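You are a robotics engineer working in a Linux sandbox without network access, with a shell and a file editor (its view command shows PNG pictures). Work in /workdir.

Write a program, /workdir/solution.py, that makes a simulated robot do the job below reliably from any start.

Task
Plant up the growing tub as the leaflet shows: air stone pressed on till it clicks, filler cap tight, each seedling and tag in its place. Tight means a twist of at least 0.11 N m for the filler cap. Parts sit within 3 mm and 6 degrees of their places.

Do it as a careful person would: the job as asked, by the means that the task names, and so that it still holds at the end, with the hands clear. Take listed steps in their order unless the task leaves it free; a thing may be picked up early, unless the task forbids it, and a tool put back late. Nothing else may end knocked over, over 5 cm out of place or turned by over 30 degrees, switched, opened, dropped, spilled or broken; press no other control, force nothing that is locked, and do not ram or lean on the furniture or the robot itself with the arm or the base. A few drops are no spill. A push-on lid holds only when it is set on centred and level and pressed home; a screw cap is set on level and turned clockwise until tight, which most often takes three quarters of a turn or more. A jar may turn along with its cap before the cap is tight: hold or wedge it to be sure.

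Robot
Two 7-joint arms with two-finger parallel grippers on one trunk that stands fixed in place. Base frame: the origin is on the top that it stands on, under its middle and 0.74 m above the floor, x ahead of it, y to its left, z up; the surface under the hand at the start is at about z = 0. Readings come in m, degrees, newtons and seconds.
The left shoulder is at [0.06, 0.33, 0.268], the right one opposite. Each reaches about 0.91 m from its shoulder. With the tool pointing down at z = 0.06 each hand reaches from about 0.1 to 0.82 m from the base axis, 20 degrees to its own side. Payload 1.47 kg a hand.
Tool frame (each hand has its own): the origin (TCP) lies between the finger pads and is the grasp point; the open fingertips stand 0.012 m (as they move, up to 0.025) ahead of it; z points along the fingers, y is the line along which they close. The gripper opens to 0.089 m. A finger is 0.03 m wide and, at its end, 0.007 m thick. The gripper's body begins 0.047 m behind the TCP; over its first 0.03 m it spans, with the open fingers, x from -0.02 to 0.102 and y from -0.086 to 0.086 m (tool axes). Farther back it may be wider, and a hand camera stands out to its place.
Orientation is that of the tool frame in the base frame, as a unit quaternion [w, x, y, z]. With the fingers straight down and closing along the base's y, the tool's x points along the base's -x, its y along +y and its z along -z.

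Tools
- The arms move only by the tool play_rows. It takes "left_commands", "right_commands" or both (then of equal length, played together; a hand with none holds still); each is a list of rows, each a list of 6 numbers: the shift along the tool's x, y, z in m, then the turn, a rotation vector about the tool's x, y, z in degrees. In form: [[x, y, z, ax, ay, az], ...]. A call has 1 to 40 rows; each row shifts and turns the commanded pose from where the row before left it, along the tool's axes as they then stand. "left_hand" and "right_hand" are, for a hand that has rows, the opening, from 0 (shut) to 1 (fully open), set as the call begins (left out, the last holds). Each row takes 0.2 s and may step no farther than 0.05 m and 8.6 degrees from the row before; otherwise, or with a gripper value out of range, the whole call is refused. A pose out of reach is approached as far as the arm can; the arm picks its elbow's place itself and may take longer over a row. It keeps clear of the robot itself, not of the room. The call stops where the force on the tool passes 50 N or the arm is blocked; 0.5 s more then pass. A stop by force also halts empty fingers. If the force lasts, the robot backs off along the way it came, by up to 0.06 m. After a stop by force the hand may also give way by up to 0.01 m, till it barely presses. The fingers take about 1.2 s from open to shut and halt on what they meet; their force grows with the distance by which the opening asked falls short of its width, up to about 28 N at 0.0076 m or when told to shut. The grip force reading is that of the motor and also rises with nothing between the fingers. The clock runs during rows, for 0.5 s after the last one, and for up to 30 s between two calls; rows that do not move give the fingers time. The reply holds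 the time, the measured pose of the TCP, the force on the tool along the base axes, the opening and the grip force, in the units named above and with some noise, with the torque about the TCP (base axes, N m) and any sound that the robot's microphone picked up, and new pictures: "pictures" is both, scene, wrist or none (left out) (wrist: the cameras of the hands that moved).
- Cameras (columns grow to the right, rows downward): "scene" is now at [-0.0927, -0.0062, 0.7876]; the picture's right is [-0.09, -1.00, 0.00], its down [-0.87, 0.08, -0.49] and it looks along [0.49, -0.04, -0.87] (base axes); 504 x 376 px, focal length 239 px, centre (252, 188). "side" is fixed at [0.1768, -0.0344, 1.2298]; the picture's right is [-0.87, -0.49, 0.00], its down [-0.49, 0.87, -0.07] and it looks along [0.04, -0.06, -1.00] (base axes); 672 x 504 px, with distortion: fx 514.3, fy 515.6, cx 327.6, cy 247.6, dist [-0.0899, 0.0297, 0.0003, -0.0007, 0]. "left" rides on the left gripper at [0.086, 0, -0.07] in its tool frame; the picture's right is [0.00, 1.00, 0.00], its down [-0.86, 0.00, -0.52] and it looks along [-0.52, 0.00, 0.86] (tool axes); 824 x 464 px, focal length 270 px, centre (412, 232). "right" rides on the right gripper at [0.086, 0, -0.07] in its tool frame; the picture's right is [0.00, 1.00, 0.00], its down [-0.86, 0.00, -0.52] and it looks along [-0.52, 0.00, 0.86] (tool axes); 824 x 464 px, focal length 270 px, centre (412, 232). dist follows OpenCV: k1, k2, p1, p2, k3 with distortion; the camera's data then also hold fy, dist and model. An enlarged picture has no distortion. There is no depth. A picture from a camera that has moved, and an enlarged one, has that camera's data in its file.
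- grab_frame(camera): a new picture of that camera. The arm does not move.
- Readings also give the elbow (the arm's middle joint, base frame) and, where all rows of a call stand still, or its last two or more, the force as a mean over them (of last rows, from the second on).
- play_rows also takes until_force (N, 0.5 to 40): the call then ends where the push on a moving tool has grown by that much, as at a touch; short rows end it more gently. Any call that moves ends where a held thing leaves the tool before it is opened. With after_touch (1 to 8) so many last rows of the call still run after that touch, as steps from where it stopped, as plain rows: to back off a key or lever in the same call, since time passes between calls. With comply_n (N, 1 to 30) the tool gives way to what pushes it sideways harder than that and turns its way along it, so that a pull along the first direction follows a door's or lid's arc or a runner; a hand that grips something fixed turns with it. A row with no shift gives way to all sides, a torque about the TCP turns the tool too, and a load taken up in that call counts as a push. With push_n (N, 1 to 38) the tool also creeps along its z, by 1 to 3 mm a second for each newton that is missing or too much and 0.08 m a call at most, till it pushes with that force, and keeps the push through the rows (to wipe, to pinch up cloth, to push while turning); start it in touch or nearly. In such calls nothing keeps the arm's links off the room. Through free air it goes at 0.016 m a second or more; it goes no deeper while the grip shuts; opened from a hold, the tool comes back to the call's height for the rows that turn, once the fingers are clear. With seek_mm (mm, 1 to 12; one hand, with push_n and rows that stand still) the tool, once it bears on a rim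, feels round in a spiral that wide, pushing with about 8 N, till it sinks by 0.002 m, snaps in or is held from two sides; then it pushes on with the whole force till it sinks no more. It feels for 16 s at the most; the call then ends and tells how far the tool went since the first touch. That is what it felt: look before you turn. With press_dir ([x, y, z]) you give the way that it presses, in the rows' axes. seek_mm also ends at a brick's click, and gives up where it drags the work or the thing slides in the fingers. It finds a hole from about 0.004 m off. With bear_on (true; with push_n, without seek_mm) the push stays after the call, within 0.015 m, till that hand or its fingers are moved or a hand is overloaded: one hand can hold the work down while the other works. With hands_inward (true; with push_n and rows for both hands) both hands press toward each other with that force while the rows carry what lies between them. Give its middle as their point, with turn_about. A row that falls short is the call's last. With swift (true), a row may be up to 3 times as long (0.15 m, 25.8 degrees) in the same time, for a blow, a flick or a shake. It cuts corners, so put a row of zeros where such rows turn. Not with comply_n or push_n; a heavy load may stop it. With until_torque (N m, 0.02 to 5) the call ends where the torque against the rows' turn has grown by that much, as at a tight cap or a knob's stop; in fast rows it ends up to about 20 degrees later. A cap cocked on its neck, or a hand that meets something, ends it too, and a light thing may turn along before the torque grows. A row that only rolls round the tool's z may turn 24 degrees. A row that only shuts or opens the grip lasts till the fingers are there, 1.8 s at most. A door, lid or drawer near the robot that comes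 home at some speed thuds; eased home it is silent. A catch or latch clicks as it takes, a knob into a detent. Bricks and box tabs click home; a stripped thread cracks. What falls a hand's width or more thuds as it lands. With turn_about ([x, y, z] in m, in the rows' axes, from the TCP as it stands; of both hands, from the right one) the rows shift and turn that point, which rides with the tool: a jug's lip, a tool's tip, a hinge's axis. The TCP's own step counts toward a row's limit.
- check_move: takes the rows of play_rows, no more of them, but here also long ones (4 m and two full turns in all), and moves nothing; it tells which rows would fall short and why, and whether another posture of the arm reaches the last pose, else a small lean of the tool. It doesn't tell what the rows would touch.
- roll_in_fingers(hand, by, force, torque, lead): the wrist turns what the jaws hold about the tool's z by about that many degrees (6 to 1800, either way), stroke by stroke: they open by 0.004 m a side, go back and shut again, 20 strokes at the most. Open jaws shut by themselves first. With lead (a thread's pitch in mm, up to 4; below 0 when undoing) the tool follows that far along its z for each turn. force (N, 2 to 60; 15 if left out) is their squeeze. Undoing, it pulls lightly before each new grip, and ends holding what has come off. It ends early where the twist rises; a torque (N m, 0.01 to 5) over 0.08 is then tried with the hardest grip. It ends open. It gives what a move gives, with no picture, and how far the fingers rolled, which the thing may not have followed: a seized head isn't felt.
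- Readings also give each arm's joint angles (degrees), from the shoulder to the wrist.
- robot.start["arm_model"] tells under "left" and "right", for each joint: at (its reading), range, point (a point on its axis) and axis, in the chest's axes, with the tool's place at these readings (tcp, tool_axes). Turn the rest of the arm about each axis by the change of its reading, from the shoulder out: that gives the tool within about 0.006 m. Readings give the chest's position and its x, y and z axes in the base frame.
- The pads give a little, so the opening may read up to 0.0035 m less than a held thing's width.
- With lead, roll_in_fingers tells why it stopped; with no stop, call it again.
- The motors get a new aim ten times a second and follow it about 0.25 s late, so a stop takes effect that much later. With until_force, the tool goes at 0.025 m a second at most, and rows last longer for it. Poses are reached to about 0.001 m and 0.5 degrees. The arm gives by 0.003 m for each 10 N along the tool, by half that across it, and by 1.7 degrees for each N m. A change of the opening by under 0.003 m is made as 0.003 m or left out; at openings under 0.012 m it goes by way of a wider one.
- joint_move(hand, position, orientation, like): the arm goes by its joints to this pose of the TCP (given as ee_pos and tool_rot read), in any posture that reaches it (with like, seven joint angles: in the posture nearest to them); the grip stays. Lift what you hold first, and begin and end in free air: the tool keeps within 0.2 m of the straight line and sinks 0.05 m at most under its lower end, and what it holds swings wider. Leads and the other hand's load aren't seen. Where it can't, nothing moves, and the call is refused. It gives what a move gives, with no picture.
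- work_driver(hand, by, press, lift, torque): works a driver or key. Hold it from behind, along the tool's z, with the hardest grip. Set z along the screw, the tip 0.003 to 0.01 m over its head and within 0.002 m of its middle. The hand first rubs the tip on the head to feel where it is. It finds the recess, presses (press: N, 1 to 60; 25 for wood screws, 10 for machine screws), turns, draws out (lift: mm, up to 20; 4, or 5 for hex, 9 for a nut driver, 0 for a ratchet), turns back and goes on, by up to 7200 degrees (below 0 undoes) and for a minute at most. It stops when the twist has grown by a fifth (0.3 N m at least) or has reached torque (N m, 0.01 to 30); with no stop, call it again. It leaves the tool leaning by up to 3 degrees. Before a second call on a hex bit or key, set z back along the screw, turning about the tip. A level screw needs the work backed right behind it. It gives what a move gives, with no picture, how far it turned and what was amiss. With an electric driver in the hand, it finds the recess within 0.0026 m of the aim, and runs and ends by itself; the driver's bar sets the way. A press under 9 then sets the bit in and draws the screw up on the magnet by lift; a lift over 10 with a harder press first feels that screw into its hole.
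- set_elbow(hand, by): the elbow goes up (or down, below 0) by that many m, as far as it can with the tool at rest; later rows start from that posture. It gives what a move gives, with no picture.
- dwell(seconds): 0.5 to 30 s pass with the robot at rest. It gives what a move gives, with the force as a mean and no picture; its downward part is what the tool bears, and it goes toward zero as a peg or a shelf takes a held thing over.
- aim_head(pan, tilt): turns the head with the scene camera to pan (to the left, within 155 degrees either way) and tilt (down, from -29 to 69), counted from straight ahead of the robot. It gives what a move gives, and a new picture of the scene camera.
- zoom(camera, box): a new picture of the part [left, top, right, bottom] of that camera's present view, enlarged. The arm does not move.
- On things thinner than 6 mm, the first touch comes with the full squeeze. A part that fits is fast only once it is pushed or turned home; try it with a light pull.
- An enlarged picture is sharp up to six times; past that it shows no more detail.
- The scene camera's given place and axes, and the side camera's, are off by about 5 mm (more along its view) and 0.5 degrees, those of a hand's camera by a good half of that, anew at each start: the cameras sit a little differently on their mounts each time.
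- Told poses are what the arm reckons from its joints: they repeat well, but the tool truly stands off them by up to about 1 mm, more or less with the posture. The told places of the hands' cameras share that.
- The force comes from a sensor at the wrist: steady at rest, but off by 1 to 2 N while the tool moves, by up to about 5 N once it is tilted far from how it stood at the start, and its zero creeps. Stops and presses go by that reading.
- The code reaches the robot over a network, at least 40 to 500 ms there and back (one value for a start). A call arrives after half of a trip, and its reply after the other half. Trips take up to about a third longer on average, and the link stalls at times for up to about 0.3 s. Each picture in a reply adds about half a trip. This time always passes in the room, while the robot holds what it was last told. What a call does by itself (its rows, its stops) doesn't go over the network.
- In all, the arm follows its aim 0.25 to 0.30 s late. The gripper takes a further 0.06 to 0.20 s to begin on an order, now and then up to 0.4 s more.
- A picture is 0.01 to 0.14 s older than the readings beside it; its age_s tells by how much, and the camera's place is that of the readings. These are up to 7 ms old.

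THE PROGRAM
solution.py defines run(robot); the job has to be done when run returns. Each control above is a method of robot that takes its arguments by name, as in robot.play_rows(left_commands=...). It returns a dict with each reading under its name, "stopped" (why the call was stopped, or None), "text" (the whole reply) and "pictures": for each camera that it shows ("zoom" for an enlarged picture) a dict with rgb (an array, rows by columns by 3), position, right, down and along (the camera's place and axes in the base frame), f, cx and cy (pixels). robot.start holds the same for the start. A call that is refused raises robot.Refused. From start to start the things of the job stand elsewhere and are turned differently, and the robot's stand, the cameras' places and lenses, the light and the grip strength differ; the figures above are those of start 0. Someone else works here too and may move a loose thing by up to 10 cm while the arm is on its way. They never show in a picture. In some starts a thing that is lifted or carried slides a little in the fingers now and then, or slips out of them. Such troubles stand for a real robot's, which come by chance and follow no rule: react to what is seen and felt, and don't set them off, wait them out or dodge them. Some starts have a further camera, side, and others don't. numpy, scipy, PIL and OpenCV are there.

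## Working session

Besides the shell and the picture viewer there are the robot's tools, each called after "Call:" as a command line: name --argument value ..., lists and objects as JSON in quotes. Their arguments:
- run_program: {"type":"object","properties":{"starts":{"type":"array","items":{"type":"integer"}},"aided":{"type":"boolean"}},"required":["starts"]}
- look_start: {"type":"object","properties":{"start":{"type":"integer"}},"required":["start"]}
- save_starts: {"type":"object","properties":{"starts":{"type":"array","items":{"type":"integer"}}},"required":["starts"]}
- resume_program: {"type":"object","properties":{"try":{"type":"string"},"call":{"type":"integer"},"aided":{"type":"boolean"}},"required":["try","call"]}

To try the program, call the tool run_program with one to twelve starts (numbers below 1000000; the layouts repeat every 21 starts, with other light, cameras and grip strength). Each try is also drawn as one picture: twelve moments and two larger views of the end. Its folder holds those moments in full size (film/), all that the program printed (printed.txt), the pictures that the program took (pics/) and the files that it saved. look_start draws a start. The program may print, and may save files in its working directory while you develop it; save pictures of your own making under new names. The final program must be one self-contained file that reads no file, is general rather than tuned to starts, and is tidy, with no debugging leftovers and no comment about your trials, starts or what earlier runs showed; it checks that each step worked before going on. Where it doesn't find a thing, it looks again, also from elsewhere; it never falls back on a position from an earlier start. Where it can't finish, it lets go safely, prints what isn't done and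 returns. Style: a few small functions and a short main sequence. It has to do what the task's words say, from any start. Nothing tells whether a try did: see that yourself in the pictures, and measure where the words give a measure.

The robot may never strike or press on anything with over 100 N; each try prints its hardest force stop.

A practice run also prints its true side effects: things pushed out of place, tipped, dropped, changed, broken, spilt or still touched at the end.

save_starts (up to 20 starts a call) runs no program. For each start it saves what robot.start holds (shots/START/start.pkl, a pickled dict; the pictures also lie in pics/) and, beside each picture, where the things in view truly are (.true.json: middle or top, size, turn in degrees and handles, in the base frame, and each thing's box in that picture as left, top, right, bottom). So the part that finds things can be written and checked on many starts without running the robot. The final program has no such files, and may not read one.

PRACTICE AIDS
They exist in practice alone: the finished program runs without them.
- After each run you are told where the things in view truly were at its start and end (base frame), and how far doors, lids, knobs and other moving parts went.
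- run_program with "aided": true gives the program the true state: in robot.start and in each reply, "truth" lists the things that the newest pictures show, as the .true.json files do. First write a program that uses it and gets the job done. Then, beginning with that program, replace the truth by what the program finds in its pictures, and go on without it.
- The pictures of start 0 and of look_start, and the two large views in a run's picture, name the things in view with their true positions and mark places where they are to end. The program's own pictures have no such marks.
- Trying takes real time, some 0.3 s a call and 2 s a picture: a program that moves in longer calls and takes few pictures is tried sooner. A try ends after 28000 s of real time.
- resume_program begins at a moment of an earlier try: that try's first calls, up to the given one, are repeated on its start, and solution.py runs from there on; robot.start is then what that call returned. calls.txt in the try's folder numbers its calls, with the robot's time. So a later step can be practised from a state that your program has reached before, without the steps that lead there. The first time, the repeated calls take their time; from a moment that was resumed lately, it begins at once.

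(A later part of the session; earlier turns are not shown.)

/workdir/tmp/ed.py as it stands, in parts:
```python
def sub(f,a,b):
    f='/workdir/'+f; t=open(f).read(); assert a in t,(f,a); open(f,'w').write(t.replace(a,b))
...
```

```bash
cd /workdir; cat src/f_plan.py src/g_find.py
```

```text
# ---------------------------------------------------------------- planning

AMPLE = 0.012
WIDE, NARROW = 0.026, 0.013
TURNS = np.arange(0, 360, 15)
SWINGS = (0, -25, 25, -50, 50, -85, 85)
LEANS = (0, 12, -12, 24, -24, 36, -36, -42, 48, 58, 70)


@dataclass
class Carry:
    """One way to take a thing to a seat: the grip in the thing's frame and the postures above both ends."""
    score: float
    arm: Arm
    grip: np.ndarray
    width: float
    gap: float
    first: np.ndarray
    last: np.ndarray
    seat: Thing


def grips(room, source, lean, seat):
    """Tool poses on a part with level jaws and a lean, the fingertips clear of the ground; and its width."""
    kind, holds = source.kind, []
    tips = slab(0.015, kind.width / 2 + 0.015, tip_length(kind.width))
    floors = [(source.pose, room.ground(kind, source.middle) + 0.003)]
    floors += [(pose(), kind.grip_height if seat.base or kind is LID else 0.005)] * int(seat.upright)
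    for turn in TURNS[::12] if kind in TAGS else TURNS:
        up = (source.pose @ pose(yaw=turn))[2, :3]
        grip = pose(0, 0, kind.grip_height + 0.006, turn, np.degrees(np.arctan2(up[0], up[2])) - lean, 180)
        grip = grip @ pose(z=0.008 - tip_length(kind.width))
        for frame, floor in floors:
            grip[:3, 3] += frame[2, :3] * max(0, floor - moved(frame @ grip, tips)[:, 2].min())
        if abs(up[1]) < 0.2 and (grip[2, 2] < 0.03 or not seat.upright):
            holds.append(grip)
    return np.array(holds), kind.width


def end_grips(room, source, lean, seat):
    """The same for a cylinder that lies on its side and is taken by its two ends."""
    kind = source.kind
    centre = inv(source.pose) @ pose(*source.middle, heading(source.pose[:3, 2]))
    holds = [centre @ pose(0, 0, 0, turn, -lean, 180) @ pose(0.006, 0, -tip_length(kind.height))
             for turn in (90, -90) if kind in (STONE, CAP) and abs(source.pose[2, 2]) < 0.2 and not seat.upright]
    return np.array(holds), kind.height


def edge_grips(room, source, lean, seat):
    """The same for a tag that lies flat: a corner of each fingertip comes down beside its head."""
    place, width = (source.pose @ pose(z=0.056))[:2, 3], 2 * source.kind.radius
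    head = inv(source.pose) @ pose(*place, room.ground(source.kind, source.middle), heading(source.pose[:3, 2]))
    holds = [head @ pose(0, 0, 0, turn, -lean, 180) @ pose(0.015 * np.sign(lean), 0, -tip_length(width))
             for turn in (0, 180) if source.flat and 0 < abs(lean) < 40]
    return np.array(holds), width


def stances(room, arm, tools, gap, without=None):
    """For each tool pose, the best posture above it and a score for the free space on the way down."""
    swings = np.repeat(SWINGS, len(tools))
    low = np.tile(tools, (len(SWINGS), 1, 1))
    high = at_height(low, HOVER)
    above, reached = arm.inverse(high, arm.guess(high, swings))
    below, also_reached = arm.inverse(low, above)
    space = np.where(reached & also_reached, AMPLE, -1)
    for Q in (above, below):
        spare = np.minimum(Q - EASY_RANGE[0], EASY_RANGE[1] - Q).min(1)
        space = np.minimum.reduce([space, room.margin(arm, Q, gap, without), spare * 0.001])
    score = np.where(space > -0.003, np.minimum(space, 3 * space - 0.01), -1)
    for snag in arm.snags:
        near = norm(low[:, :2, 3] - snag[:2, 3], axis=1) < 0.03
        score -= near * np.where((low[:, :3, :3] * snag[:3, :3]).sum((1, 2)) > 2.9, 0.008, 0.0015)
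    score -= 4e-5 * np.abs(swings) + 1e-5 * np.abs(above[:, 6])
    best = score.reshape(len(SWINGS), -1).argmax(0) * len(tools) + np.arange(len(tools))
    return above[best], score[best]


def ways_round(seat, grip):
    """The turns of a seat in which a gripped thing can be set on it, from above and with level jaws."""
    seats = [replace(seat, offset=seat.offset @ pose(yaw=turn)) for turn in (TURNS if seat.kind.round else TURNS[::12])]
    seats = [seat for seat in seats if abs((seat.pose @ grip)[2, 1]) < 0.2 and (seat.pose @ grip)[2, 2] < 0.03]
    return seats if seat.upright else [seat.spun(turn) for seat in seats for turn in TURNS]


def best_carry(room, thing, source, seat, leans, known):
    """The best single carry of a thing from a source to a seat, with either arm. Known stances are reused."""
    best = Carry(-1, *[None] * 7)
    for style, play, lean, arm in itertools.product((grips, end_grips, edge_grips), (WIDE, NARROW), leans, room.arms):
        cost = 1e-3 * abs(lean) ** 0.4 + 0.003 * (play == NARROW) + 0.003 * (style is end_grips)
        if best.score > AMPLE - cost or max(apart(arm.foot, source.pose), apart(arm.foot, seat.pose)) > 0.85:
            continue
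        holds, width = style(room, source, lean, seat)
        key = source, arm, play, holds.tobytes()
        if key not in known:
            known[key] = stances(room, arm, source.pose @ holds, width + play, thing) if len(holds) else (holds, holds)
        first, taking = known[key]
        for i in np.argsort(-taking)[:2 - source.upright if thing.kind.round else 6]:
            seats = ways_round(seat, holds[i]) if 1.1 * taking[i] + 0.1 * AMPLE - cost > best.score else []
            if seats:
                last, setting = stances(room, arm, np.array([s.pose @ holds[i] for s in seats]), width + NARROW, thing)
                j = setting.argmax()
                score = min(taking[i], setting[j]) + 0.1 * (taking[i] + setting[j]) - cost
                if score > best.score:
                    best = Carry(score, arm, holds[i], width, width + play, first[i], last[j], seats[j])
    return best


def stopovers(room, thing, goal):
    """Free seats where a thing can be set down to be taken anew, handiest first."""
    kind = thing.kind
    stands = [seat for seat in room.vacant(thing) if min(apart(seat.pose, T) for T in (goal, thing.pose)) > 0.02]
    if not (kind.round or thing.flat):
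        return stands
    places = grid((0.35, room.end + 0.58), 0.25, 0.5, 0, 0.025).reshape(-1, 3)
    space = ground_gap(places, room.blocks(thing)) - kind.radius
    reach = np.min([np.abs(norm(places - arm.foot[:3, 3], axis=1) - 0.4) for arm in room.arms], 0)
    worth = np.minimum(space, 0.06) - 0.15 * norm(places - (thing.pose + goal)[:3, 3] / 2, axis=1)
    worth[(space < 0.02) | (reach > 0.22)] = -1
    spots = []
    while len(spots) < 16 and worth.max() > -1:
        spots.append(pose(*places[worth.argmax()]))
        worth[norm(places - spots[-1][:3, 3], axis=1) < 0.07] = -1
    standing = stands if thing.flat else [Thing(kind, spot) for spot in spots]
    lying = pose(z=0.001) @ list(resting(kind))[1][1]
    return standing + [Thing(kind, spot @ lying) for spot in spots if not thing.upright]


def plan(room, thing, seat):
    """The next carry that brings a thing nearer to its seat: straight there, or to a stopover."""
    kind, known = thing.kind, {}
    last_leans = LEANS if kind in TAGS else LEANS[:1] if kind is CAP else LEANS[:3]
    ready = kind in TAGS or thing.upright and not (kind is LID and room.ground(kind, thing.middle))
    best = best_carry(room, thing, thing, seat, last_leans * int(ready), known)
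    for stopover in stopovers(room, thing, seat.pose):
        if best.score > 0.006:
            break
        carry = best_carry(room, thing, thing, stopover, LEANS, known)
        if carry.score > best.score:
            righted = Thing(kind, pose(*stopover.middle[:2]))
            after = (seat, last_leans) if stopover.upright or kind in TAGS else (righted, LEANS)
            carry.score = min(carry.score, best_carry(room, thing, carry.seat, *after, known).score - 0.003)
            best = max(best, carry, key=lambda option: option.score)
    return best


def ways_out(room, thing):
    """The shifts that bring a thing farther from its neighbours and the arms' feet, each with its gain."""
    ground = room.ground(thing.kind, thing.middle)
    walls = [solid for solid in room.blocks(thing) if solid[-1] > ground + 0.005]
    shunned = walls + [block(arm.foot, 0, 0, 0, 0.13) for arm in room.arms]
    outline = silhouette(thing.body, thing.middle + [0, 0, 99], 16)[0]
    for way in ring(1, 0, count=48):
        shifts = np.outer(np.arange(0, 0.16, 0.01), way)
        gaps, space = (np.array([ground_gap(outline + shift, blocks).min() for shift in shifts]) for blocks in (walls, shunned))
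        free = (gaps > min(gaps[0], 0.004) - 0.002) & [room.holds_up(thing.kind, thing.middle + shift, ground) for shift in shifts]
        gains = np.minimum.accumulate(free) * (space.clip(None, 0.06) - space[0] - 0.1 * norm(shifts, axis=1))
        if gains.max() > 0.008:
            yield gains.max(), shifts[gains.argmax()]


def plan_shove(room, thing):
    """The best of many ways to push a thing into the open with shut fingers: arm, posture, tool pose and shift."""
    hand, tips, options = np.vstack([finger_spheres(0), HAND_BODY]), slab(0.015, 0.007, tip_length(0)), []
    for gain, shift in ways_out(room, thing):
        behind = pose(*thing.middle[:2], thing.body[:, 2].min(), heading(shift))
        behind = behind @ pose(moved(inv(behind), thing.body)[:, 0].min(), 0, min(0.006, 0.3 * np.ptp(thing.body[:, 2])))
        draws = room.random.uniform([-0.028, -0.007, -45, -45, 0], [-0.01, 0.007, 45, 45, 4], (300, 5))
        tools = np.array([behind @ pose(x, y, 0, 0, pitch, roll) @ pose(0, 0, tip_length(0), 90 * int(turn), 0, 180)
                          for x, y, pitch, roll, turn in draws])
        tools[:, 2, 3] += behind[2, 3] - moved(tools, tips)[..., 2].min(1)
        space = np.min([clearance(moved(tools, hand[:, :3]) + share * shift, hand[:, 3], room.blocks(thing if share else None))
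                        for share in (0, 0.25, 0.5, 0.75, 1)], 0)
        worth = gain - 2e-4 * (norm(draws[:, 2:4], axis=1) + draws[:, 2].clip(0)) - np.abs(draws[:, 1]) + 5 * space.clip(None, 0.005)
        options += [(worth[i], tools[i], shift) for i in np.argsort(-worth)[:25] if space[i] > -0.001]
    best, best_shove = -0.5, None
    for arm in room.arms if options else ():
        worth, tools, shifts = map(np.array, zip(*sorted(options, key=lambda option: -option[0])[:300]))
        postures, first = stances(room, arm, tools, 0)
        last = stances(room, arm, np.array([pose(*shift) for shift in shifts]) @ tools, 0, thing)[1]
        worth += np.minimum(first, last)
        if worth.max() > best:
            i = worth.argmax()
            best, best_shove = worth[i], (arm, postures[i], tools[i], shifts[i])
    return best_shove


# ---------------------------------------------------------------- finding things

PROUD = {CAP: 0.006, STONE: 0.002}
SUNK = {POT: 0.027, GREEN: 0.036, PURPLE: 0.036, ORANGE: 0.016, WHITE: 0.016}
SNUG = [0.002, 0.002, 0.0005, 2, 3, 4]


def level(play):
    """How far a fit may move something that stays on its ground."""
    return [play, play, 0, 400 * play, 0, 0]


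def bare_outlines(room, thing):
    """A thing's outlines, less those that its seated parts cover, and with the air stone on its barb."""
    parts = [part for part in room.things if part.base is thing and not part.away]
    outlines = thing.kind.outlines[:1] + [(body, name) for body, name in thing.kind.outlines[1:] if all(
        norm(body.mean(0)[:2] - part.offset[:2, 3]) > 0.01 for part in parts)]
    return outlines + [(moved(part.offset, STONE.outlines[0][0]), None) for part in parts if part.kind is STONE]


def locate(room, thing, views):
    """Measure a thing where it is thought to stand. The last view has to show it."""
    outlines = bare_outlines(room, thing)
    if thing.kind is not LID and room.ground(thing.kind, thing.middle) > 0.006 * (thing.kind is TUB):
        outlines = [(body, None) for body, _ in outlines]
    fits = [fit(views, outlines, thing.pose, level(0.01), 0.01)]
    if thing.kind.round and fits[0][1][-1] < 0.8:
        fits += [fit(views, outlines, pose(*shift) @ thing.pose, level(0.004), 0.004)
                 for shift in [(0, 0), *ring(0.005, 0, count=5)]]
    T, shares = max(fits, key=lambda option: option[1].mean() - 15 * apart(option[0], thing.pose))
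    NOTE("locate", thing, T, shares)
    if shares[-1] < 0.33:
        raise Setback(f"the {thing.kind.name} is not where it was")
    thing.offset = T


def signed(kind, T, views):
    """How plainly a part's sign shows where it should, from -0.2 to 0.1."""
    if not kind.sign:
        return 0
    name, *points = kind.sign
    facing = [view for view in views if points[0][0, 2] > 0 or unit((inv(T) @ view.told)[:3, 3])[2] < -0.35]
    shown = [[hue(name, view.colours(moved(T, spots)[None])) for spots in points] for view in facing]
    marks = np.array([np.percentile(inner, 80) - outer.mean() for inner, outer in shown])
    return np.nan_to_num(np.nanmean(np.clip(marks - 0.26, -0.2, 0.1)))


def off_tone(thing, views):
    """How far the colour inside a loose part's outline is from its own, from 0 to 1."""
    if not thing.kind.tone:
        return 0
    body = moved(thing.pose, BLADE[0][0][1]) if thing.kind in TAGS else thing.body
    spots = [0.6 * silhouette(body, view.told[:3, 3], 24)[0] + 0.4 * body.mean(0) for view in views]
    errors = np.vstack([view.colours(points[None])[0] for view, points in zip(views, spots)]) - thing.kind.tone
    errors -= 0.87 * errors.mean(1, keepdims=True)
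    return np.nan_to_num(np.clip(2 * np.nanpercentile(norm(errors, axis=1), 30) - 0.24, 0, 1), nan=1)


def likeness(guess, views, spread):
    """How well the pictures that show the place bear out a guess about a part, and the pose that fits them best."""
    floor = SUNK.get(guess.kind, 0) if guess.base else 0
    outlines = [(np.maximum(body, [-1, -1, floor]), None) for body, _ in guess.kind.outlines]
    T, shares = fit(views, outlines, guess.pose, spread, 0.004 + spread[0])
    shares = np.sort(shares)[min(np.sum(shares == 0), len(views) // 2):]
    return shares[len(shares) // 3:].mean() + signed(guess.kind, T, views), T


def explore(room):
    """Look over the bench with both hand cameras, each time from somewhat other places."""
    views, shift = [], (0, -12, 8)[next(room.rounds) % 3]
    for arm in reversed(room.arms):
        own = []
        for posture in room.lookouts(arm, np.array([60, 35, 10, -20]) + shift) + [arm.rest]:
            room.travel(arm, posture)
            own.append(room.look(arm))
        bench = grid((0.25, 0.3 * arm.foot[1, 3]), 0.2, 0.33, 0, 0.01)
        arm.grey = arm.grey + np.nanmedian([view.colours(bench) for view in own], axis=(0, 1, 2))
        views += own
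    return views


def look_around(room, arm, place):
    """Pictures of a place from three sides, each from high up and from as low as the hand can go."""
    turns, rises = np.tile(TURNS, 3), np.repeat([0, 0.04, 0.08], len(TURNS))
    tools = np.array([place @ pose(0, 0, rise, turn, roll=180) @ pose(x=0.04) for turn, rise in zip(turns, rises)])
    postures, scores = stances(room, arm, tools, FULL_GAP)
    picks, views, spread = [], [], np.where(scores > 0.003, 120.0, -999)
    while len(picks) < 3 and spread.max() > 20:
        picks.append((spread - 500 * rises + 1000 * scores).argmax())
        spread = np.minimum(spread, np.abs(wrapped(turns - turns[picks[-1]])))
    for i in sorted(picks, key=lambda i: postures[i, 6]):
        with suppress(Setback):
            room.travel(arm, postures[i])
            views.append(room.look(arm))
            if tools[i, 2, 3] < HOVER - 0.03:
                arm.lower(tools[i], FULL_GAP)
                views.append(room.look(arm))
                arm.rise()
    return views


def sightings(room, thing, views, centre, half_x, half_y):
    """Where and how a lost thing may be lying in an area, best first, with the scores."""
    found, others = [], [other for other in room.things if not other.away and other is not thing]
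    taken = room.fixtures + [solid for other in others if other.kind is LEAFLET for solid in other.blocks()]
    levels = {0} | {room.ground(thing.kind, other.middle) for other in others if other.kind in (TUB, LID)}
    for z, (kind, frame) in itertools.product(levels, resting(thing.kind)):
        for score, T in candidates(kind, views, centre, half_x, half_y, z):
            for turn in (0, 180)[:2 - kind.round]:
                guess = Thing(thing.kind, T @ pose(yaw=turn) @ frame)
                if (room.ground(thing.kind, guess.middle) == z and ground_gap(guess.middle[None], taken) > 0
                        and not is_other(guess, others)):
                    found.append((score + signed(thing.kind, guess.pose, views), guess))
    return sorted(found, key=lambda entry: -entry[0])


def is_other(guess, others):
    """Whether a small part that is known already stands at that place."""
    return any(norm((other.middle - guess.middle)[:2 if other.kind is guess.kind else 3]) < 0.022
               for other in others if other.kind.radius < 0.03)


def leaning_lids(views, place):
    """Guesses for a lid that may have come down on the edge of something."""
    for _, T in candidates(LID, views, place[:2, 3], 0.25, 0.25, 0.045)[:3]:
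        for outlines, reach in ((LID.outlines[:1], 0.04), (LID.outlines[:5], 0.02)):
            T = fit(views, outlines, T, [0.03] * 3 + [15] * 3, reach)[0]
        yield Thing(LID, T)


def weigh(room, guess, views, loose):
    """Fit a guess to the pictures, on its ground or seat or else loosely. Returns its score and the fitted guess."""
    if guess.base:
        score, T = likeness(guess, views, SNUG if loose else level(0.001))
        if loose and guess.kind in TAGS:
            guess = replace(guess, offset=inv(guess.base.pose) @ T)
        return (score + 0.02 * loose) * (loose or apart(T, guess.pose) < 0.003), guess
    score, T = likeness(guess, views, [0.006] * 3 + [10] * 3 if loose else level(0.006))
    guess = Thing(guess.kind, T)
    sunk = guess.body[:, 2].min() < room.ground(guess.kind, guess.middle) - 0.006 and guess.kind is not LID
    return score - 0.05 * loose - off_tone(guess, views) - sunk, guess


def recognise(room, thing, views, place):
    """The best guess of how a thing lies near a place, and how well the pictures bear it out."""
    kind, half = thing.kind, 0.09 + thing.kind.radius
    guesses = [replace(seat, offset=seat.offset @ pose(z=PROUD.get(kind, 0), pitch=lean))
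               for seat in room.vacant(thing) if seat.base and apart(seat.pose, place) < half
               for lean in ((0, -7, 7) if kind in TAGS else (0,))]
    for base in {guess.base for guess in guesses if kind is not LID}:
        base.offset = fit(views, bare_outlines(room, base), base.pose, level(0.01), 0.01)[0]
    for view in views:
        view.screens = [solid for other in room.all(TUB, LID) if kind is not LID for solid in other.blocks()]
    for _, guess in sightings(room, thing, views, place[:2, 3], half, half)[:12]:
        lying = kind.round and 1 < tilt(guess.pose) < 179
        guesses += [guess.spun(turn) for turn in ((0, 45, 90, 135) if lying else (0,))]
    options = [(0, None)] + [weigh(room, guess, views, False) for guess in guesses]
    if max(score for score, _ in options) < 0.8:
        guesses += leaning_lids(views, place) if kind is LID else []
        options += [weigh(room, guess, views, True) for guess in guesses]
    return max(options, key=lambda option: option[0])


def identify(room, thing, places):
    """Look closely at one place after another till it is plain how a thing lies. Returns whether it was found."""
    best, best_guess = 0.7, None
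    for place in places:
        place, views = pose(*place[:2, 3], room.ground(thing.kind, place[:3, 3]) + 0.09 + thing.kind.radius / 2), []
        for arm in sorted(room.arms, key=lambda arm: abs(apart(arm.foot, place) - 0.4)):
            views += look_around(room, arm, place) if len(views) < 3 else []
        score, guess = recognise(room, thing, views, place) if views else (0, None)
        NOTE("identify", thing, guess.pose if guess else place, score, len(views), guess.base.kind.name if guess and guess.base else "")
        if score > best:
            best, best_guess = score, guess
        if best > 0.82 + 0.03 * thing.mishaps or best_guess and best_guess.base:
            break
    if best_guess:
        thing.offset, thing.base, thing.away = best_guess.offset, best_guess.base, False
    return best_guess is not None


def search(room, thing, views):
    """Find a lost thing: where the wide views show its like, where it was last, or in a free seat."""
    leads = sightings(room, thing, views, *room.bench) + [(0.8, thing)] + [(0.5, seat) for seat in room.vacant(thing)]
    places = []
    for _, lead in sorted(leads, key=lambda lead: 0.5 * apart(lead[1].pose, thing.pose) - lead[0]):
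        places += [pose(*lead.middle)] * all(apart(lead.pose, place) > 0.06 for place in places)
    identify(room, thing, places[:7])


def take_stock(room, views):
    """Find the large things anew, and mark the small ones as away that don't show where they were."""
    taken = list(room.fixtures)
    for kind in (TUB, LID, LEAFLET, HOLDER, CAP, STONE, GREEN, PURPLE, POT):
        wanted = [thing for thing in room.all(kind) if not thing.base and not (thing.away and room.job)]
        found = wanted and candidates(kind, views, *room.bench, wanted[0].pose[2, 3])
        for thing in wanted:
            small = kind.radius < 0.03
            reach = 0.015 if small and room.job else 9
            T = next((T for score, T in found if score > 0.55 and apart(T, thing.pose) < reach
                      and ground_gap(T[None, :3, 3], taken) > 0.012), None)
            if T is None and not small and not room.job:
                raise Setback(f"the {kind.name} is not in sight")
            if T is not None:
                T = T @ pose(yaw=180 * (kind is not LEAFLET and T[:3, 0] @ thing.pose[:3, 0] < 0))
                thing.offset = fit(views, bare_outlines(room, thing), T, level(0.01), 0.012)[0]
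            thing.away = T is None and small
            taken += thing.blocks()


def list_tags(holder, views):
    """The holder's four tags; the two redder ones are the orange ones."""
    places = [pose(x, 0, 0.012) for x in (-0.072, -0.024, 0.024, 0.072)]
    head = grid((0, 0), 0.01, 0.01, 0, 0.004)[..., [0, 2, 1]] + [0, 0, 0.053]
    redness = [np.nanmedian([hue("red", view.colours(moved(holder.pose @ place, head))) for view in views])
               for place in places]
    return [Thing(ORANGE if rank >= 2 else WHITE, place, holder)
            for place, rank in zip(places, np.argsort(np.argsort(redness)))]


def calibrate(room, arm, far_views):
    """Learn how a hand's camera sits, from pictures of the tub or the lid."""
    thing = min(room.all(TUB, LID), key=lambda thing: apart(arm.foot, thing.pose) + 0.15 * (thing.kind is LID))
    views = look_around(room, arm, thing.pose @ pose(z=thing.kind.height + 0.07))
    own = [view for view in far_views if view.arm is arm]
    thing.offset, shares = fit(own + views, thing.kind.outlines, thing.pose, level(0.01), 0.01, calibrate=arm)
    NOTE("calibrate", thing, thing.pose, shares.round(2), arm.mount)
    if shares[-len(views):].min() < 0.4:
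        raise Setback(f"the {thing.kind.name} did not stay where it was")
    return views


def face_tube(tub, views):
    """Turn the tub's frame so that its air tube leads off along +y."""
    ridges = []
    for side in (1, -1):
        strip = hue("bright", mosaic(views, moved(tub.pose, grid((0, 0.038 * side), 0.014, 0.016, 0.009, 0.002))))
        ridges.append(np.nanmean(strip[3:-3].max(0) - np.maximum(strip[0], strip[-1])))
    tub.offset = tub.offset @ pose(yaw=180 * int(np.argmax(ridges)))
    NOTE("tube", tub, tub.pose, *ridges)


def list_job(tub, lid):
    """The leaflet's steps, in order. The lid's frame has the air tube at +y once it is on."""
    return ([Thing(STONE, pose(z=0.018), tub), Thing(LID, pose(z=0.075), tub), Thing(CAP, pose(z=0.025), lid)]
            + [Thing(POT, pose(x, y, -0.012), lid) for x, y in HOLES]
            + [Thing(PURPLE if y > 0 else GREEN, pose(x, y, -0.009), lid) for x, y in HOLES]
            + [Thing(ORANGE if x > 0 else WHITE, pose(x, y, 0.014), lid) for x, y in SLOTS])


def survey(room):
    """Find all parts, calibrate both cameras and list the job."""
    kinds = [TUB, LID, HOLDER, LEAFLET, CAP, STONE] + [GREEN, PURPLE] * 2 + [POT] * 4
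    tub, lid, holder, *_ = room.things = [Thing(kind, pose(0.3), away=True) for kind in kinds]
    room.explored = False
    views = explore(room)
    take_stock(room, views)
    room.things += list_tags(holder, views)
    room.explored, room.in_doubt = True, any(thing.away for thing in room.things)
    face_tube(tub, [view for arm in room.arms for view in calibrate(room, arm, views)])
    room.job, room.stands = list_job(tub, lid), [replace(thing) for thing in room.all(LID, *TAGS)]


def regroup(room, needed):
    """Look over the bench again and find whatever has moved, slipped or fallen."""
    views = explore(room)
    take_stock(room, views)
    for thing in room.things:
        if thing.away:
            search(room, thing, views)
    room.in_doubt = False
    if any(thing.away for thing in room.all(needed)):
        raise Setback(f"a {needed.name} is not in sight")
```

```bash
cd /workdir; cat src/h_steps.py; cat tmp/dbg.py; cat build.sh
```

```text
# ---------------------------------------------------------------- handling

NEAR = 0.042
PATIENCE = 24
NUDGES = [(0, 0), *ring(0.002, 0, count=6)[[0, 3, 1, 4, 2, 5]]]


def holds(carry):
    return abs(carry.arm.read("finger_gap") - carry.width) < min(0.005, 0.6 * carry.width)


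def check_hold(carry):
    if not holds(carry):
        raise Setback(f"the {carry.seat.kind.name} is not in the fingers")


def grip_seen(carry, view):
    """The grip as the picture shows it: the part may have slid between the fingers."""
    kind, tool = carry.seat.kind, carry.arm.tool
    if kind in TAGS:
        spread = [0, 0.001, 0, 0, 0, 0] if carry.width == kind.width else [0.002, 0.001, 0.001, 0, 4, 2]
    else:
        spread = [0.001] * 3 + [2 * (kind is LID)] * 2 + [0]
    outlines = [(body, None) for body, _ in kind.outlines]
    T, shares = fit([view], outlines, tool @ inv(carry.grip), spread, 0.006, axes=tool)
    NOTE("in hand", Thing(kind, tool @ inv(carry.grip)), T, shares)
    if shares[0] < 0.7 and kind is LID:
        raise Setback("the lid has shifted in the fingers")
    return inv(T) @ tool if shares[0] > 0.7 else carry.grip


def take(room, thing, carry):
    """Go down over a thing, measuring it on the way, and take hold of it."""
    arm, kind, views = carry.arm, thing.kind, []
    room.travel(arm, carry.first)
    top = kind.height - kind.grip_height if thing.upright else 0.03
    for rise in (0.06, 0.02):
        arm.reach(pose(z=top + rise) @ thing.pose @ carry.grip, carry.gap)
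        views.append(room.look(arm))
        locate(room, thing.base or thing, views)
    if thing.flat:
        arm.reach(pose(z=0.003) @ thing.pose @ carry.grip, carry.width + 0.007)
        arm.press(4, 14)
        arm.slide(pose(z=-0.0015) @ arm.tool)
    else:
        arm.reach(thing.pose @ carry.grip)
    arm.play([STILL], gap=0)
    check_hold(carry)
    footprint = silhouette(kind.outlines[0][0], np.array([0, 0, 99]), 24)[0] * [1, 1, 0]
    arm.load = [np.c_[moved(inv(carry.grip), footprint), np.full(len(footprint), 0.01)]]


def settle(arm, seat, grip):
    """Let a held thing down gently. Where it catches, press lightly, then try a little aside, and last feel round."""
    kind = seat.kind
    home = (seat.pose @ grip)[2, 3] + (0.009 if kind in TAGS or not seat.base else PROUD.get(kind, 0) + 0.003)
    for nudge in NUDGES:
        if arm.lower(pose(z=-0.01) @ seat.pose @ pose(*nudge) @ grip, force=2.5, step=0.00125) < 0.001:
            raise Setback(f"the {kind.name} finds nothing to rest on")
        NOTE("short", seat, arm.tool @ inv(grip))
        if pressed := seat.base and arm.tool[2, 3] > home - 0.008 * (kind in TAGS):
            arm.press(8, 12)
            NOTE("short", seat, arm.tool @ inv(grip))
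        seated = arm.tool[2, 3] < home
        if pressed or not seated:
            arm.slide(pose(z=0.0045) @ arm.tool, 0.002)
        if seated:
            return
    arm.press(10, 2, seek_mm=4)
    NOTE("short", seat, arm.tool @ inv(grip))
    if arm.tool[2, 3] > home + 0.002:
        raise Setback(f"the {kind.name} does not go into its place")


def bring(room, carry):
    """Carry the held thing over its seat, measure both, and set it in."""
    arm, seat, views = carry.arm, carry.seat, []
    arm.rise()
    room.travel(arm, carry.last)
    for near in (False, True):
        check_hold(carry)
        views.append(room.look(arm))
        if seat.base and seat.kind is not LID:
            locate(room, seat.base, views)
        grip = grip_seen(carry, views[-1])
        if not near:
            arm.lower(pose(z=NEAR) @ seat.pose @ grip)
    arm.clicked = False
    settle(arm, seat, grip)
    check_hold(carry)


def press_home(arm):
    for force in (22, 32):
        arm.press(force, 12)
        if arm.clicked:
            return
    raise Setback("the air stone did not click")


def screw_tight(arm):
    """Turn the cap till the torque is reached. A cap that jams early or never tightens is undone again."""
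    rolled, tight = 0, False
    while not tight and rolled < 1500:
        reply = arm.call("roll_in_fingers", hand=arm.side, by=900, force=20, torque=0.2, lead=3)
        rolled, tight = rolled + max(float(reply["fingers rolled"]), 100), "torque asked for" in reply["text"]
        NOTE("rolled", rolled, arm.tool[2, 3] * 1000)
    if not tight or rolled < 400:
        arm.call("roll_in_fingers", hand=arm.side, by=-min(rolled + 200, 1000), force=20, lead=-3)
        raise Setback("the filler cap did not screw down")


def put_back(room, thing, carry):
    """Take a thing that is still held back to where it came from, or else set it down gently."""
    try:
        check_hold(carry)
        bring(room, carry)
    except Setback:
        if holds(carry):
            carry.arm.lower(at_height(carry.arm.tool, 0.02), force=3)
    thing.offset, thing.base = carry.arm.tool @ inv(carry.grip), None


def check_seat(room, arm, thing, fallen):
    """Look whether a thing sits as it was put; in doubt, look more closely how it lies."""
    view = room.look(arm)
    if thing.kind is LID:
        T, shares = fit([view], LID.outlines, thing.pose, [0.01, 0.01, 0.005, 4, 2, 2])
        NOTE("check", thing, T, shares)
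        if shares[0] < 0.7 or abs(T[2, 3] - thing.pose[2, 3]) > 0.003 or tilt(T) > 1.2:
            raise Setback("the lid does not sit level")
        return
    score, T = likeness(thing, [view], SNUG)
    NOTE("check", thing, T, score)
    if (fallen or score < 0.62) and not identify(room, thing, [thing.pose]):
        raise Setback(f"the {thing.kind.name} is not where it was put")


def transfer(room, thing, carry):
    """Make one carry, fasten what needs it, let go and check the result."""
    arm, seat = carry.arm, carry.seat
    fasten = seat.base and {STONE: press_home, CAP: screw_tight}.get(thing.kind)
    if seat.base and thing.kind is LID:
        locate(room, seat.base, look_around(room, arm, seat.pose @ pose(z=0.07)))
    try:
        take(room, thing, carry)
        origin, thing.away = replace(thing), True
        bring(room, carry)
        if fasten:
            fasten(arm)
    except Setback:
        if arm.load:
            put_back(room, thing, replace(carry, seat=origin, last=carry.first))
        raise
    finally:
        arm.let_go(carry.width + NARROW)
    thing.offset, thing.base, thing.away = seat.offset, seat.base, False
    if not fasten:
        check_seat(room, arm, thing, not origin.upright)


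def shove(room, thing, arm, posture, tool, shift):
    """Push a thing into the open with shut fingers, and see how it lies then."""
    room.travel(arm, posture)
    try:
        arm.reach(tool, gap=0)
        arm.slide(pose(*shift) @ tool, 0.01, until_force=8)
        thing.offset = at_height(pose(*(arm.tool - tool)[:3, 3]), 0) @ thing.offset
        arm.slide(pose(*-0.008 * unit(shift)) @ arm.tool, 0.004)
    finally:
        arm.rise()
    if not identify(room, thing, [thing.pose]):
        raise Setback(f"the {thing.kind.name} is not where it was pushed")


def advance(room, seat):
    """Find what is lost, or else bring a part nearer to a seat. After a setback, the parts concerned count as lost."""
    spare = [thing for thing in room.all(seat.kind) if not thing.away and not any(map(thing.fills, room.job))]
    if room.in_doubt or not spare:
        return regroup(room, seat.kind)
    thing = min(spare, key=lambda thing: (thing.mishaps // 3, thing.upright, apart(thing.pose, seat.pose)))
    try:
        carry = plan(room, thing, seat)
        hemmed_in = carry.score < -0.015 + 0.004 * thing.mishaps and not thing.base and not thing.flat
        if push := hemmed_in and plan_shove(room, thing):
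            NOTE("SHOVE", thing.kind.name, push[0].side, push[3], carry.score * 1000)
            return shove(room, thing, *push)
        if not carry.arm:
            raise Setback(f"no hand can take the {thing.kind.name} to its place")
        NOTE("CARRY", thing.kind.name, carry.arm.side, tilt(thing.pose), "->", tilt(carry.seat.pose), "lean", 180 - tilt(thing.pose @ carry.grip), 180 - tilt(carry.seat.pose @ carry.grip), carry.score * 1000, (carry.gap - carry.width) * 1000)
        transfer(room, thing, carry)
    except Setback:
        thing.mishaps += 1
        room.in_doubt = True
        for part in [thing] + [pot for pot in room.all(POT) if apart(pot.pose, seat.pose) < 0.01]:
            part.away = True
        raise


def open_seat(room):
    """The first seat of the job that is not filled. Once the lid is on, the tub is measured by its lid."""
    for seat in room.job:
        thing = next((thing for thing in room.things if thing.fills(seat)), None)
        if thing is None:
            return seat
        if thing.kind is LID and not seat.base.base:
            thing.offset, thing.base = seat.pose, None
            seat.base.offset, seat.base.base = inv(seat.offset), thing
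    return None


def plant(room):
    """Work through the job in its order, by stopovers and through setbacks."""
    effort = Counter()
    while seat := open_seat(room):
        if effort[seat] > PATIENCE:
            raise Setback(f"the {seat.kind.name} could not be put in its place")
        try:
            advance(room, seat)
            effort[seat] += 1
        except Setback as setback:
            print("SETBACK", setback)
            effort[seat] += 3


def start(room):
    for _ in range(4):
        try:
            room.make_way()
            return survey(room)
        except Setback as setback:
            print("SETBACK", setback)
    raise Setback("the parts could not be found")


def run(robot):
    warnings.simplefilter("ignore", RuntimeWarning)
    room = Room(robot)
    try:
        start(room)
        plant(room)
    except Setback as setback:
        undone = [seat.kind.name for seat in room.job if not any(thing.fills(seat) for thing in room.things)]
        print(f"Stopped: {setback}. Not done: {', '.join(undone) or 'the whole job'}.")
    for arm in room.arms:
        with suppress(Setback):
            room.rest(arm)
    REC.grab_frame(camera="scene")


# ---- test harness
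import pickle, time, traceback, warnings
warnings.simplefilter("ignore"); np.set_printoptions(linewidth=400, suppress=True)
LIMIT = 1100; LOG = []; NOTES = []; REC = None
_print = print; _file = open('notes.txt', 'w')
def print(*a, **k): _print(*a, file=_file, flush=True)
TN={'tub':'growing tub','lid':'tub lid','green seedling':'green basil seedling','purple seedling':'purple basil seedling','orange tag':'experiment tag','white tag':'control tag'}
def NOTE(what, *a):
    out = f'[{len(LOG) - 1}] {what}'
    if a and isinstance(a[0], Thing):
        th, T = a[0], a[1]; D = inv(th.pose) @ T; a = a[2:]
        NOTES.append((len(LOG) - 1, what, th.kind.name, th.pose.copy(), T.copy()))
        out += f' {th.kind.name} d={np.round((T - th.pose)[:3, 3] * 1e3, 1)} {heading(D[:3, 0]):.1f}/{tilt(T):.1f}'
        X = [t for t in (REC.truth or []) if t['name'] == TN.get(th.kind.name, th.kind.name)]
        if X and what != 'short':
            c = (T @ pose(0, 0.008 * (th.kind is TUB), th.kind.height / 2))[:3, 3]
            t = min(X, key=lambda t: norm(c - t['centre'])); e = c - t['centre']
            out += f' ERR={np.round(e * 1e3, 1)} tilt {t["tilt"]}' + ('' if th.kind.round else f' yaw {wrapped(heading(T[:3, 0]) - t["yaw"], 180):.1f}')
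    print(out, *[np.round(x, 4 if np.ndim(x) else 2) if not isinstance(x, str) else x for x in a], flush=True)
class Rec:
    def __init__(s, robot):
        s.seen = {}; s.r = robot; s.start = robot.start; s.Refused = robot.Refused
        LOG.append(('start', {}, robot.start)); s.truth = robot.start.get('truth')
    def __getattr__(s, name):
        def f(**kw):
            if len(LOG) > LIMIT: raise SystemError('call limit')
            try: r = getattr(s.r, name)(**kw)
            except s.r.Refused as e:
                print('   REFUSED', name, e, kw.get('like')); raise
            q = dict(r)
            q['pictures'] = {k: dict(p, rgb=cv2.imencode('.jpg', p['rgb'], [1, 95, cv2.IMWRITE_JPEG_SAMPLING_FACTOR, cv2.IMWRITE_JPEG_SAMPLING_FACTOR_444])[1]) for k, p in r.get('pictures', {}).items()}
            LOG.append((name, kw, q)); s.truth = r.get('truth') or s.truth; s.seen.update({(t['name'], round(t['centre'][0], 2), round(t['centre'][1], 2)): t for t in r.get('truth', [])})
            extra = [l[:150] for l in r.get('text', '').split('\n') if 'heard' in l or 'reach' in l or 'left the' in l]
            if r.get('stopped') or extra: print('     [%d] t=%s' % (len(LOG) - 1, r.get('t')), name, str(r.get('stopped')).split(': ', 1)[-1][:45], [e for e in extra if e[:7] != 'stopped'])
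            return r
        return f
_run = run
def run(robot):
    global REC
    REC = Rec(robot); t0 = time.time()
    try: _run(REC)
    except Exception: print(traceback.format_exc())
    finally:
        pickle.dump(LOG, open('log.pkl', 'wb')); pickle.dump(NOTES, open('notes.pkl', 'wb'))
        _print('calls', len(LOG), 't', LOG[-1][2].get('t'), 'real', round(time.time() - t0))
STATES = {}
_advance = advance
def advance(room, seat):
    ix = lambda t: None if t is None else room.things.index(t)
    enc = lambda ts: [(t.kind.name, t.offset.tolist(), ix(t.base), t.away) for t in ts]
    STATES[len(LOG) - 1] = dict(things=enc(room.things), job=enc(room.job), stands=enc(room.stands), end=float(room.end),
        arms=[(a.mount.tolist(), a.grey.tolist(), a.rest.tolist(), [s.tolist() for s in a.snags]) for a in room.arms],
        model=REC.start["arm_model"], chest=list(REC.start["chest position"]))
    pickle.dump(STATES, open('states.pkl', 'wb'))
    return _advance(room, seat)
def restore(robot, S):
    import types
    robot.start = dict(robot.start, arm_model=S["model"], pictures={"right": None}); robot.start["chest position"] = S["chest"]
    g = globals(); g["bench_end"] = lambda v: S["end"]; view = Room.view; Room.view = lambda *a: None
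    room = Room(robot); Room.view = view; room.explored = True
    K = {k.name: k for k in (TUB, LID, LEAFLET, HOLDER, CAP, STONE, GREEN, PURPLE, POT, ORANGE, WHITE)}
    for name in ("things", "job", "stands"):
        setattr(room, name, [Thing(K[n], np.array(o), None, away) for n, o, b, away in S[name]])
        for t, (_, _, b, _) in zip(getattr(room, name), S[name]): t.base = None if b is None else room.things[b]
    for a, (m, gr, r, sn) in zip(room.arms, S["arms"]): a.mount, a.grey, a.rest, a.snags = np.array(m), np.array(gr), np.array(r), [np.array(s) for s in sn]
    return room
cd /workdir; cat src/*.py tmp/dbg.py > solution.py; python3 -m py_compile solution.py && wc -l solution.py
```

```bash
cd /workdir; cat tmp/ev.py; cat tmp/ev3.py; cat tmp/ev3_0.txt; cat tmp/ed.py; cat tmp/probe_drop2.py
```

```text
import sys,re; sys.path.insert(0,'/workdir/tmp')
from s4 import *
C=pickle.load(open('/workdir/tmp/ids.pkl','rb')); cache={}
def case(j):
    c=C[j]
    if c['d'] not in cache: cache.clear(); cache[c['d']]=Lazy(c['d'])
    Z=cache[c['d']]; room=Z.at(c['n']); th=room.things[c['k']]; th.away=True
    views=[Z(i) for i in c['ix']]
    return c,room,th,views,pose(*c['place'][:2],0.1)
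if __name__=='__main__':
    ims=[]
    for j in map(int,sys.argv[1:]):
        c,room,th,views,place=case(j); t=time.time()
        score,g=recognise(room,th,views,place); T=c['t']
        print(j,c['name'],'was',c['score'],round(c['err']*1e3),'now',round(score,2),g and (g.middle.round(3).tolist(),round(tilt(g.pose)),'low',round(g.body[:,2].min()*1e3)),'err',round(norm(g.middle-T['centre'])*1e3) if T and g else None,T and T['tilt'],f'{time.time()-t:.0f}s',flush=True)
        if g:
            v=min(views,key=lambda v:norm(v.project(g.middle[None])[0]-[412,200])); h=200 if th.kind is LID else 60
            im=cv2.resize(crop(v,pose(*g.middle),[(g.kind.outlines,g.pose)],h),(200,200)); cv2.putText(im,str(j),(2,14),0,.5,(255,255,0)); ims.append(im)
    sheet(ims,7)
import sys; sys.path.insert(0,'/workdir/tmp')
from ev import *
J=[j for j,c in enumerate(C) if c['t'] and c['name']!='lid']; part=int(sys.argv[1]); J=J[:len(J)//2] if part==0 else J[len(J)//2:]
for j in J:
    c,room,th,views,place=case(j); score,g=recognise(room,th,views,place); T=c['t']
    print(j,c['name'],'was',c['score'],round(c['err']*1e3),'now',round(score,2),'err',round(norm(g.middle-T['centre'])*1e3) if g else None,g and round(tilt(g.pose)),T['tilt'],g and bool(g.base),flush=True)
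0 air stone was 0.96 0 now 0.96 err 0 0 0 False
1 net pot was 0.94 1 now 0.95 err 1 74 74 False
2 net pot was 0.98 1 now 0.97 err 1 74 74 False
3 net pot was 0.93 52 now 0.93 err 52 0 74 False
4 green seedling was 1.03 0 now 1.03 err 0 0 0 False
5 white tag was 0.84 1 now 0.84 err 1 90 90 False
6 white tag was 0.86 1 now 0.86 err 1 90 90 False
8 white tag was 0.87 1 now 0.48 err 47 5 90 False
9 white tag was 0.86 1 now 0.45 err 229 14 90 False
10 air stone was 0.99 1 now 0.99 err 1 0 0 False
11 filler cap was 1.0 1 now 1.0 err 1 0 0 False
12 net pot was 0.97 0 now 0.97 err 0 0 0 False
13 net pot was 0.97 1 now 0.97 err 1 0 0 False
15 green seedling was 1.02 0 now 1.02 err 0 86 86 False
16 net pot was 1.0 1 now 1.0 err 1 0 0 True
17 green seedling was 1.02 1 now 1.01 err 1 86 86 False
18 green seedling was 1.02 1 now 1.02 err 1 0 0 False
19 purple seedling was 0.92 2 now 0.96 err 2 86 86 False
20 net pot was 1.0 1 now 1.0 err 1 0 0 True
21 purple seedling was 0.81 1 now 0.94 err 1 86 86 False
41 purple seedling was 0.94 1 now 1.03 err 1 86 86 False
42 green seedling was 0.99 1 now 0.99 err 1 86 86 False
43 net pot was 1.0 86 now 0.9 err 27 180 0 False
44 green seedling was 0.99 1 now 1.0 err 1 86 86 False
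48 orange tag was 0.8 1 now 0.83 err 1 1 0 True
50 white tag was 0.76 1 now 0.77 err 1 0 0 True
51 net pot was 0.8 1 now 0.86 err 1 74 74 False
52 net pot was 0.74 1 now 0.7 err 26 74 74 False
54 net pot was 0.72 2 now 0.92 err 2 74 74 False
57 net pot was 0.84 1 now 0.84 err 0 74 74 False
61 net pot was 0.76 1 now 0.92 err 1 74 74 False
62 net pot was 0.86 116 now 0.88 err 3 73 74 False
63 net pot was 0.87 1 now 0.86 err 1 0 0 False
65 green seedling was 0.95 0 now 0.95 err 0 86 86 False
66 net pot was 1.0 2 now 1.0 err 2 0 0 True
67 green seedling was 1.02 1 now 1.02 err 1 0 0 False
68 purple seedling was 0.94 0 now 0.95 err 0 86 86 False
69 net pot was 0.94 2 now 0.95 err 2 0 0 True
70 purple seedling was 1.02 1 now 1.02 err 1 0 0 False
71 green seedling was 0.83 1 now 0.83 err 1 0 0 True
72 orange tag was 0.85 1 now 0.86 err 1 0 0 True
74 white tag was 0.88 1 now 0.88 err 1 104 103 False
75 air stone was 0.93 1 now 0.93 err 1 0 0 True
78 filler cap was 1.0 0 now 1.0 err 0 0 0 False
81 net pot was 1.0 1 now 0.99 err 1 74 74 False
82 net pot was 0.94 109 now 0.94 err 0 0 0 False
83 net pot was 0.98 1 now 0.98 err 1 0 0 False
88 net pot was 1.0 0 now 1.0 err 0 0 0 True
89 purple seedling was 0.98 1 now 0.97 err 1 86 86 False
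def sub(f,a,b):
    f='/workdir/'+f; t=open(f).read(); assert a in t,(f,a); open(f,'w').write(t.replace(a,b))
def cut(f,a,b,new):
    f='/workdir/'+f; t=open(f).read(); i=t.index(a); j=t.index(b,i+1) if b else len(t); open(f,'w').write(t[:i]+new+t[j:])

_bring = bring; DROPPED = set(); P_DROP = 0.45
def bring(room, carry):
    arm, kind = carry.arm, carry.seat.kind
    key = (kind.name, *carry.seat.pose[:2, 3].round(2))
    if not carry.seat.base or carry.seat.base.kind is HOLDER or key in DROPPED: return _bring(room, carry)
    DROPPED.add(key)
    if RNG.random() > P_DROP * (0.4 if kind is LID else 1.5 if kind in (STONE, CAP) else 1): return _bring(room, carry)
    mode = RNG.choice(["low", "high", "way", "way", "moving", "over"]); gap = carry.width + 0.02
    if mode == "low": arm.slide(at_height(arm.tool, arm.tool[2, 3] + RNG.uniform(0.04, 0.12)), 0.02)
    else: arm.rise()
    q0 = arm.read("joint angles")
    if mode in ("way", "moving"):
        q = q0 + RNG.uniform(0.1, 0.8) * (carry.last - q0)
        if room.margin(arm, np.linspace(q0, q, 20), gap, load=arm.load).min() > 0.004: arm.swing(q)
    if mode == "over": room.travel(arm, carry.last)
    if mode == "moving":
        goal = arm.tool; goal[:2, 3] += unit((carry.seat.pose - goal)[:2, 3]) * 0.04; arm.slide(goal, 0.012, gap=gap)
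    else: arm.play([STILL] * 3, gap=gap)
    arm.play([STILL], gap=0)
    print("DROP", kind.name, mode, arm.tool[:3, 3].round(3))
    check_hold(carry)
def _run(robot):
    global RNG
    RNG = np.random.default_rng(int(abs(robot.start["left_ee_pos"][0] * 1e4 + robot.start["pictures"]["left"]["f"] * 100)))
    globals()["PATIENCE"] = 13
    room = Room(robot); start(room)
    for _ in range(4):
        try: plant(room); break
        except Setback as s:
            seat = open_seat(room); print("GAVE UP", s); REC.grab_frame(camera="scene")
            if seat.kind is LID: return
            lost = [t for t in room.things if t.away and t.kind is seat.kind] or [t for t in room.all(seat.kind) if not any(map(t.fills, room.job))][:1]
            room.things = [t for t in room.things if t not in lost[:1]]
            room.job = [j for j in room.job if j is not seat and not (seat.kind is POT and apart(j.pose, seat.pose) < .01)]
    REC.grab_frame(camera="scene")
```

```bash
cd /workdir; pkill -f tmp/ev3.py; python3 - <<'E'
import sys; sys.path.insert(0,'tmp')
from ed import *
sub('src/g_find.py',"half, half)[:12]:","half, half)[:64 if kind in TAGS else 12]:")
E
timeout 550 python3 tmp/ev.py 5 8 9 207 210 50 74
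```

```text
5 white tag was 0.84 1 now 0.84 ([0.417, -0.191, 0.001], 90, 'low', 0) err 1 90 9s
8 white tag was 0.87 1 now 0.89 ([0.274, -0.161, 0.014], 78, 'low', 0) err 147 90 11s
9 white tag was 0.86 1 now 0.87 ([0.417, -0.192, 0.001], 90, 'low', 0) err 1 90 12s
207 white tag was 0.84 74 now 0.83 ([0.291, -0.515, 0.013], 79, 'low', -1) err 1 77 19s
210 white tag was 0.55 138 now 0.68 ([0.291, -0.516, 0.011], 79, 'low', -3) err 3 77 27s
50 white tag was 0.76 1 now 0.77 ([0.456, -0.384, 0.046], 0, 'low', 12) err 1 0 26s
74 white tag was 0.88 1 now 0.88 ([0.412, -0.62, 0.009], 104, 'low', -1) err 1 103 21s
```

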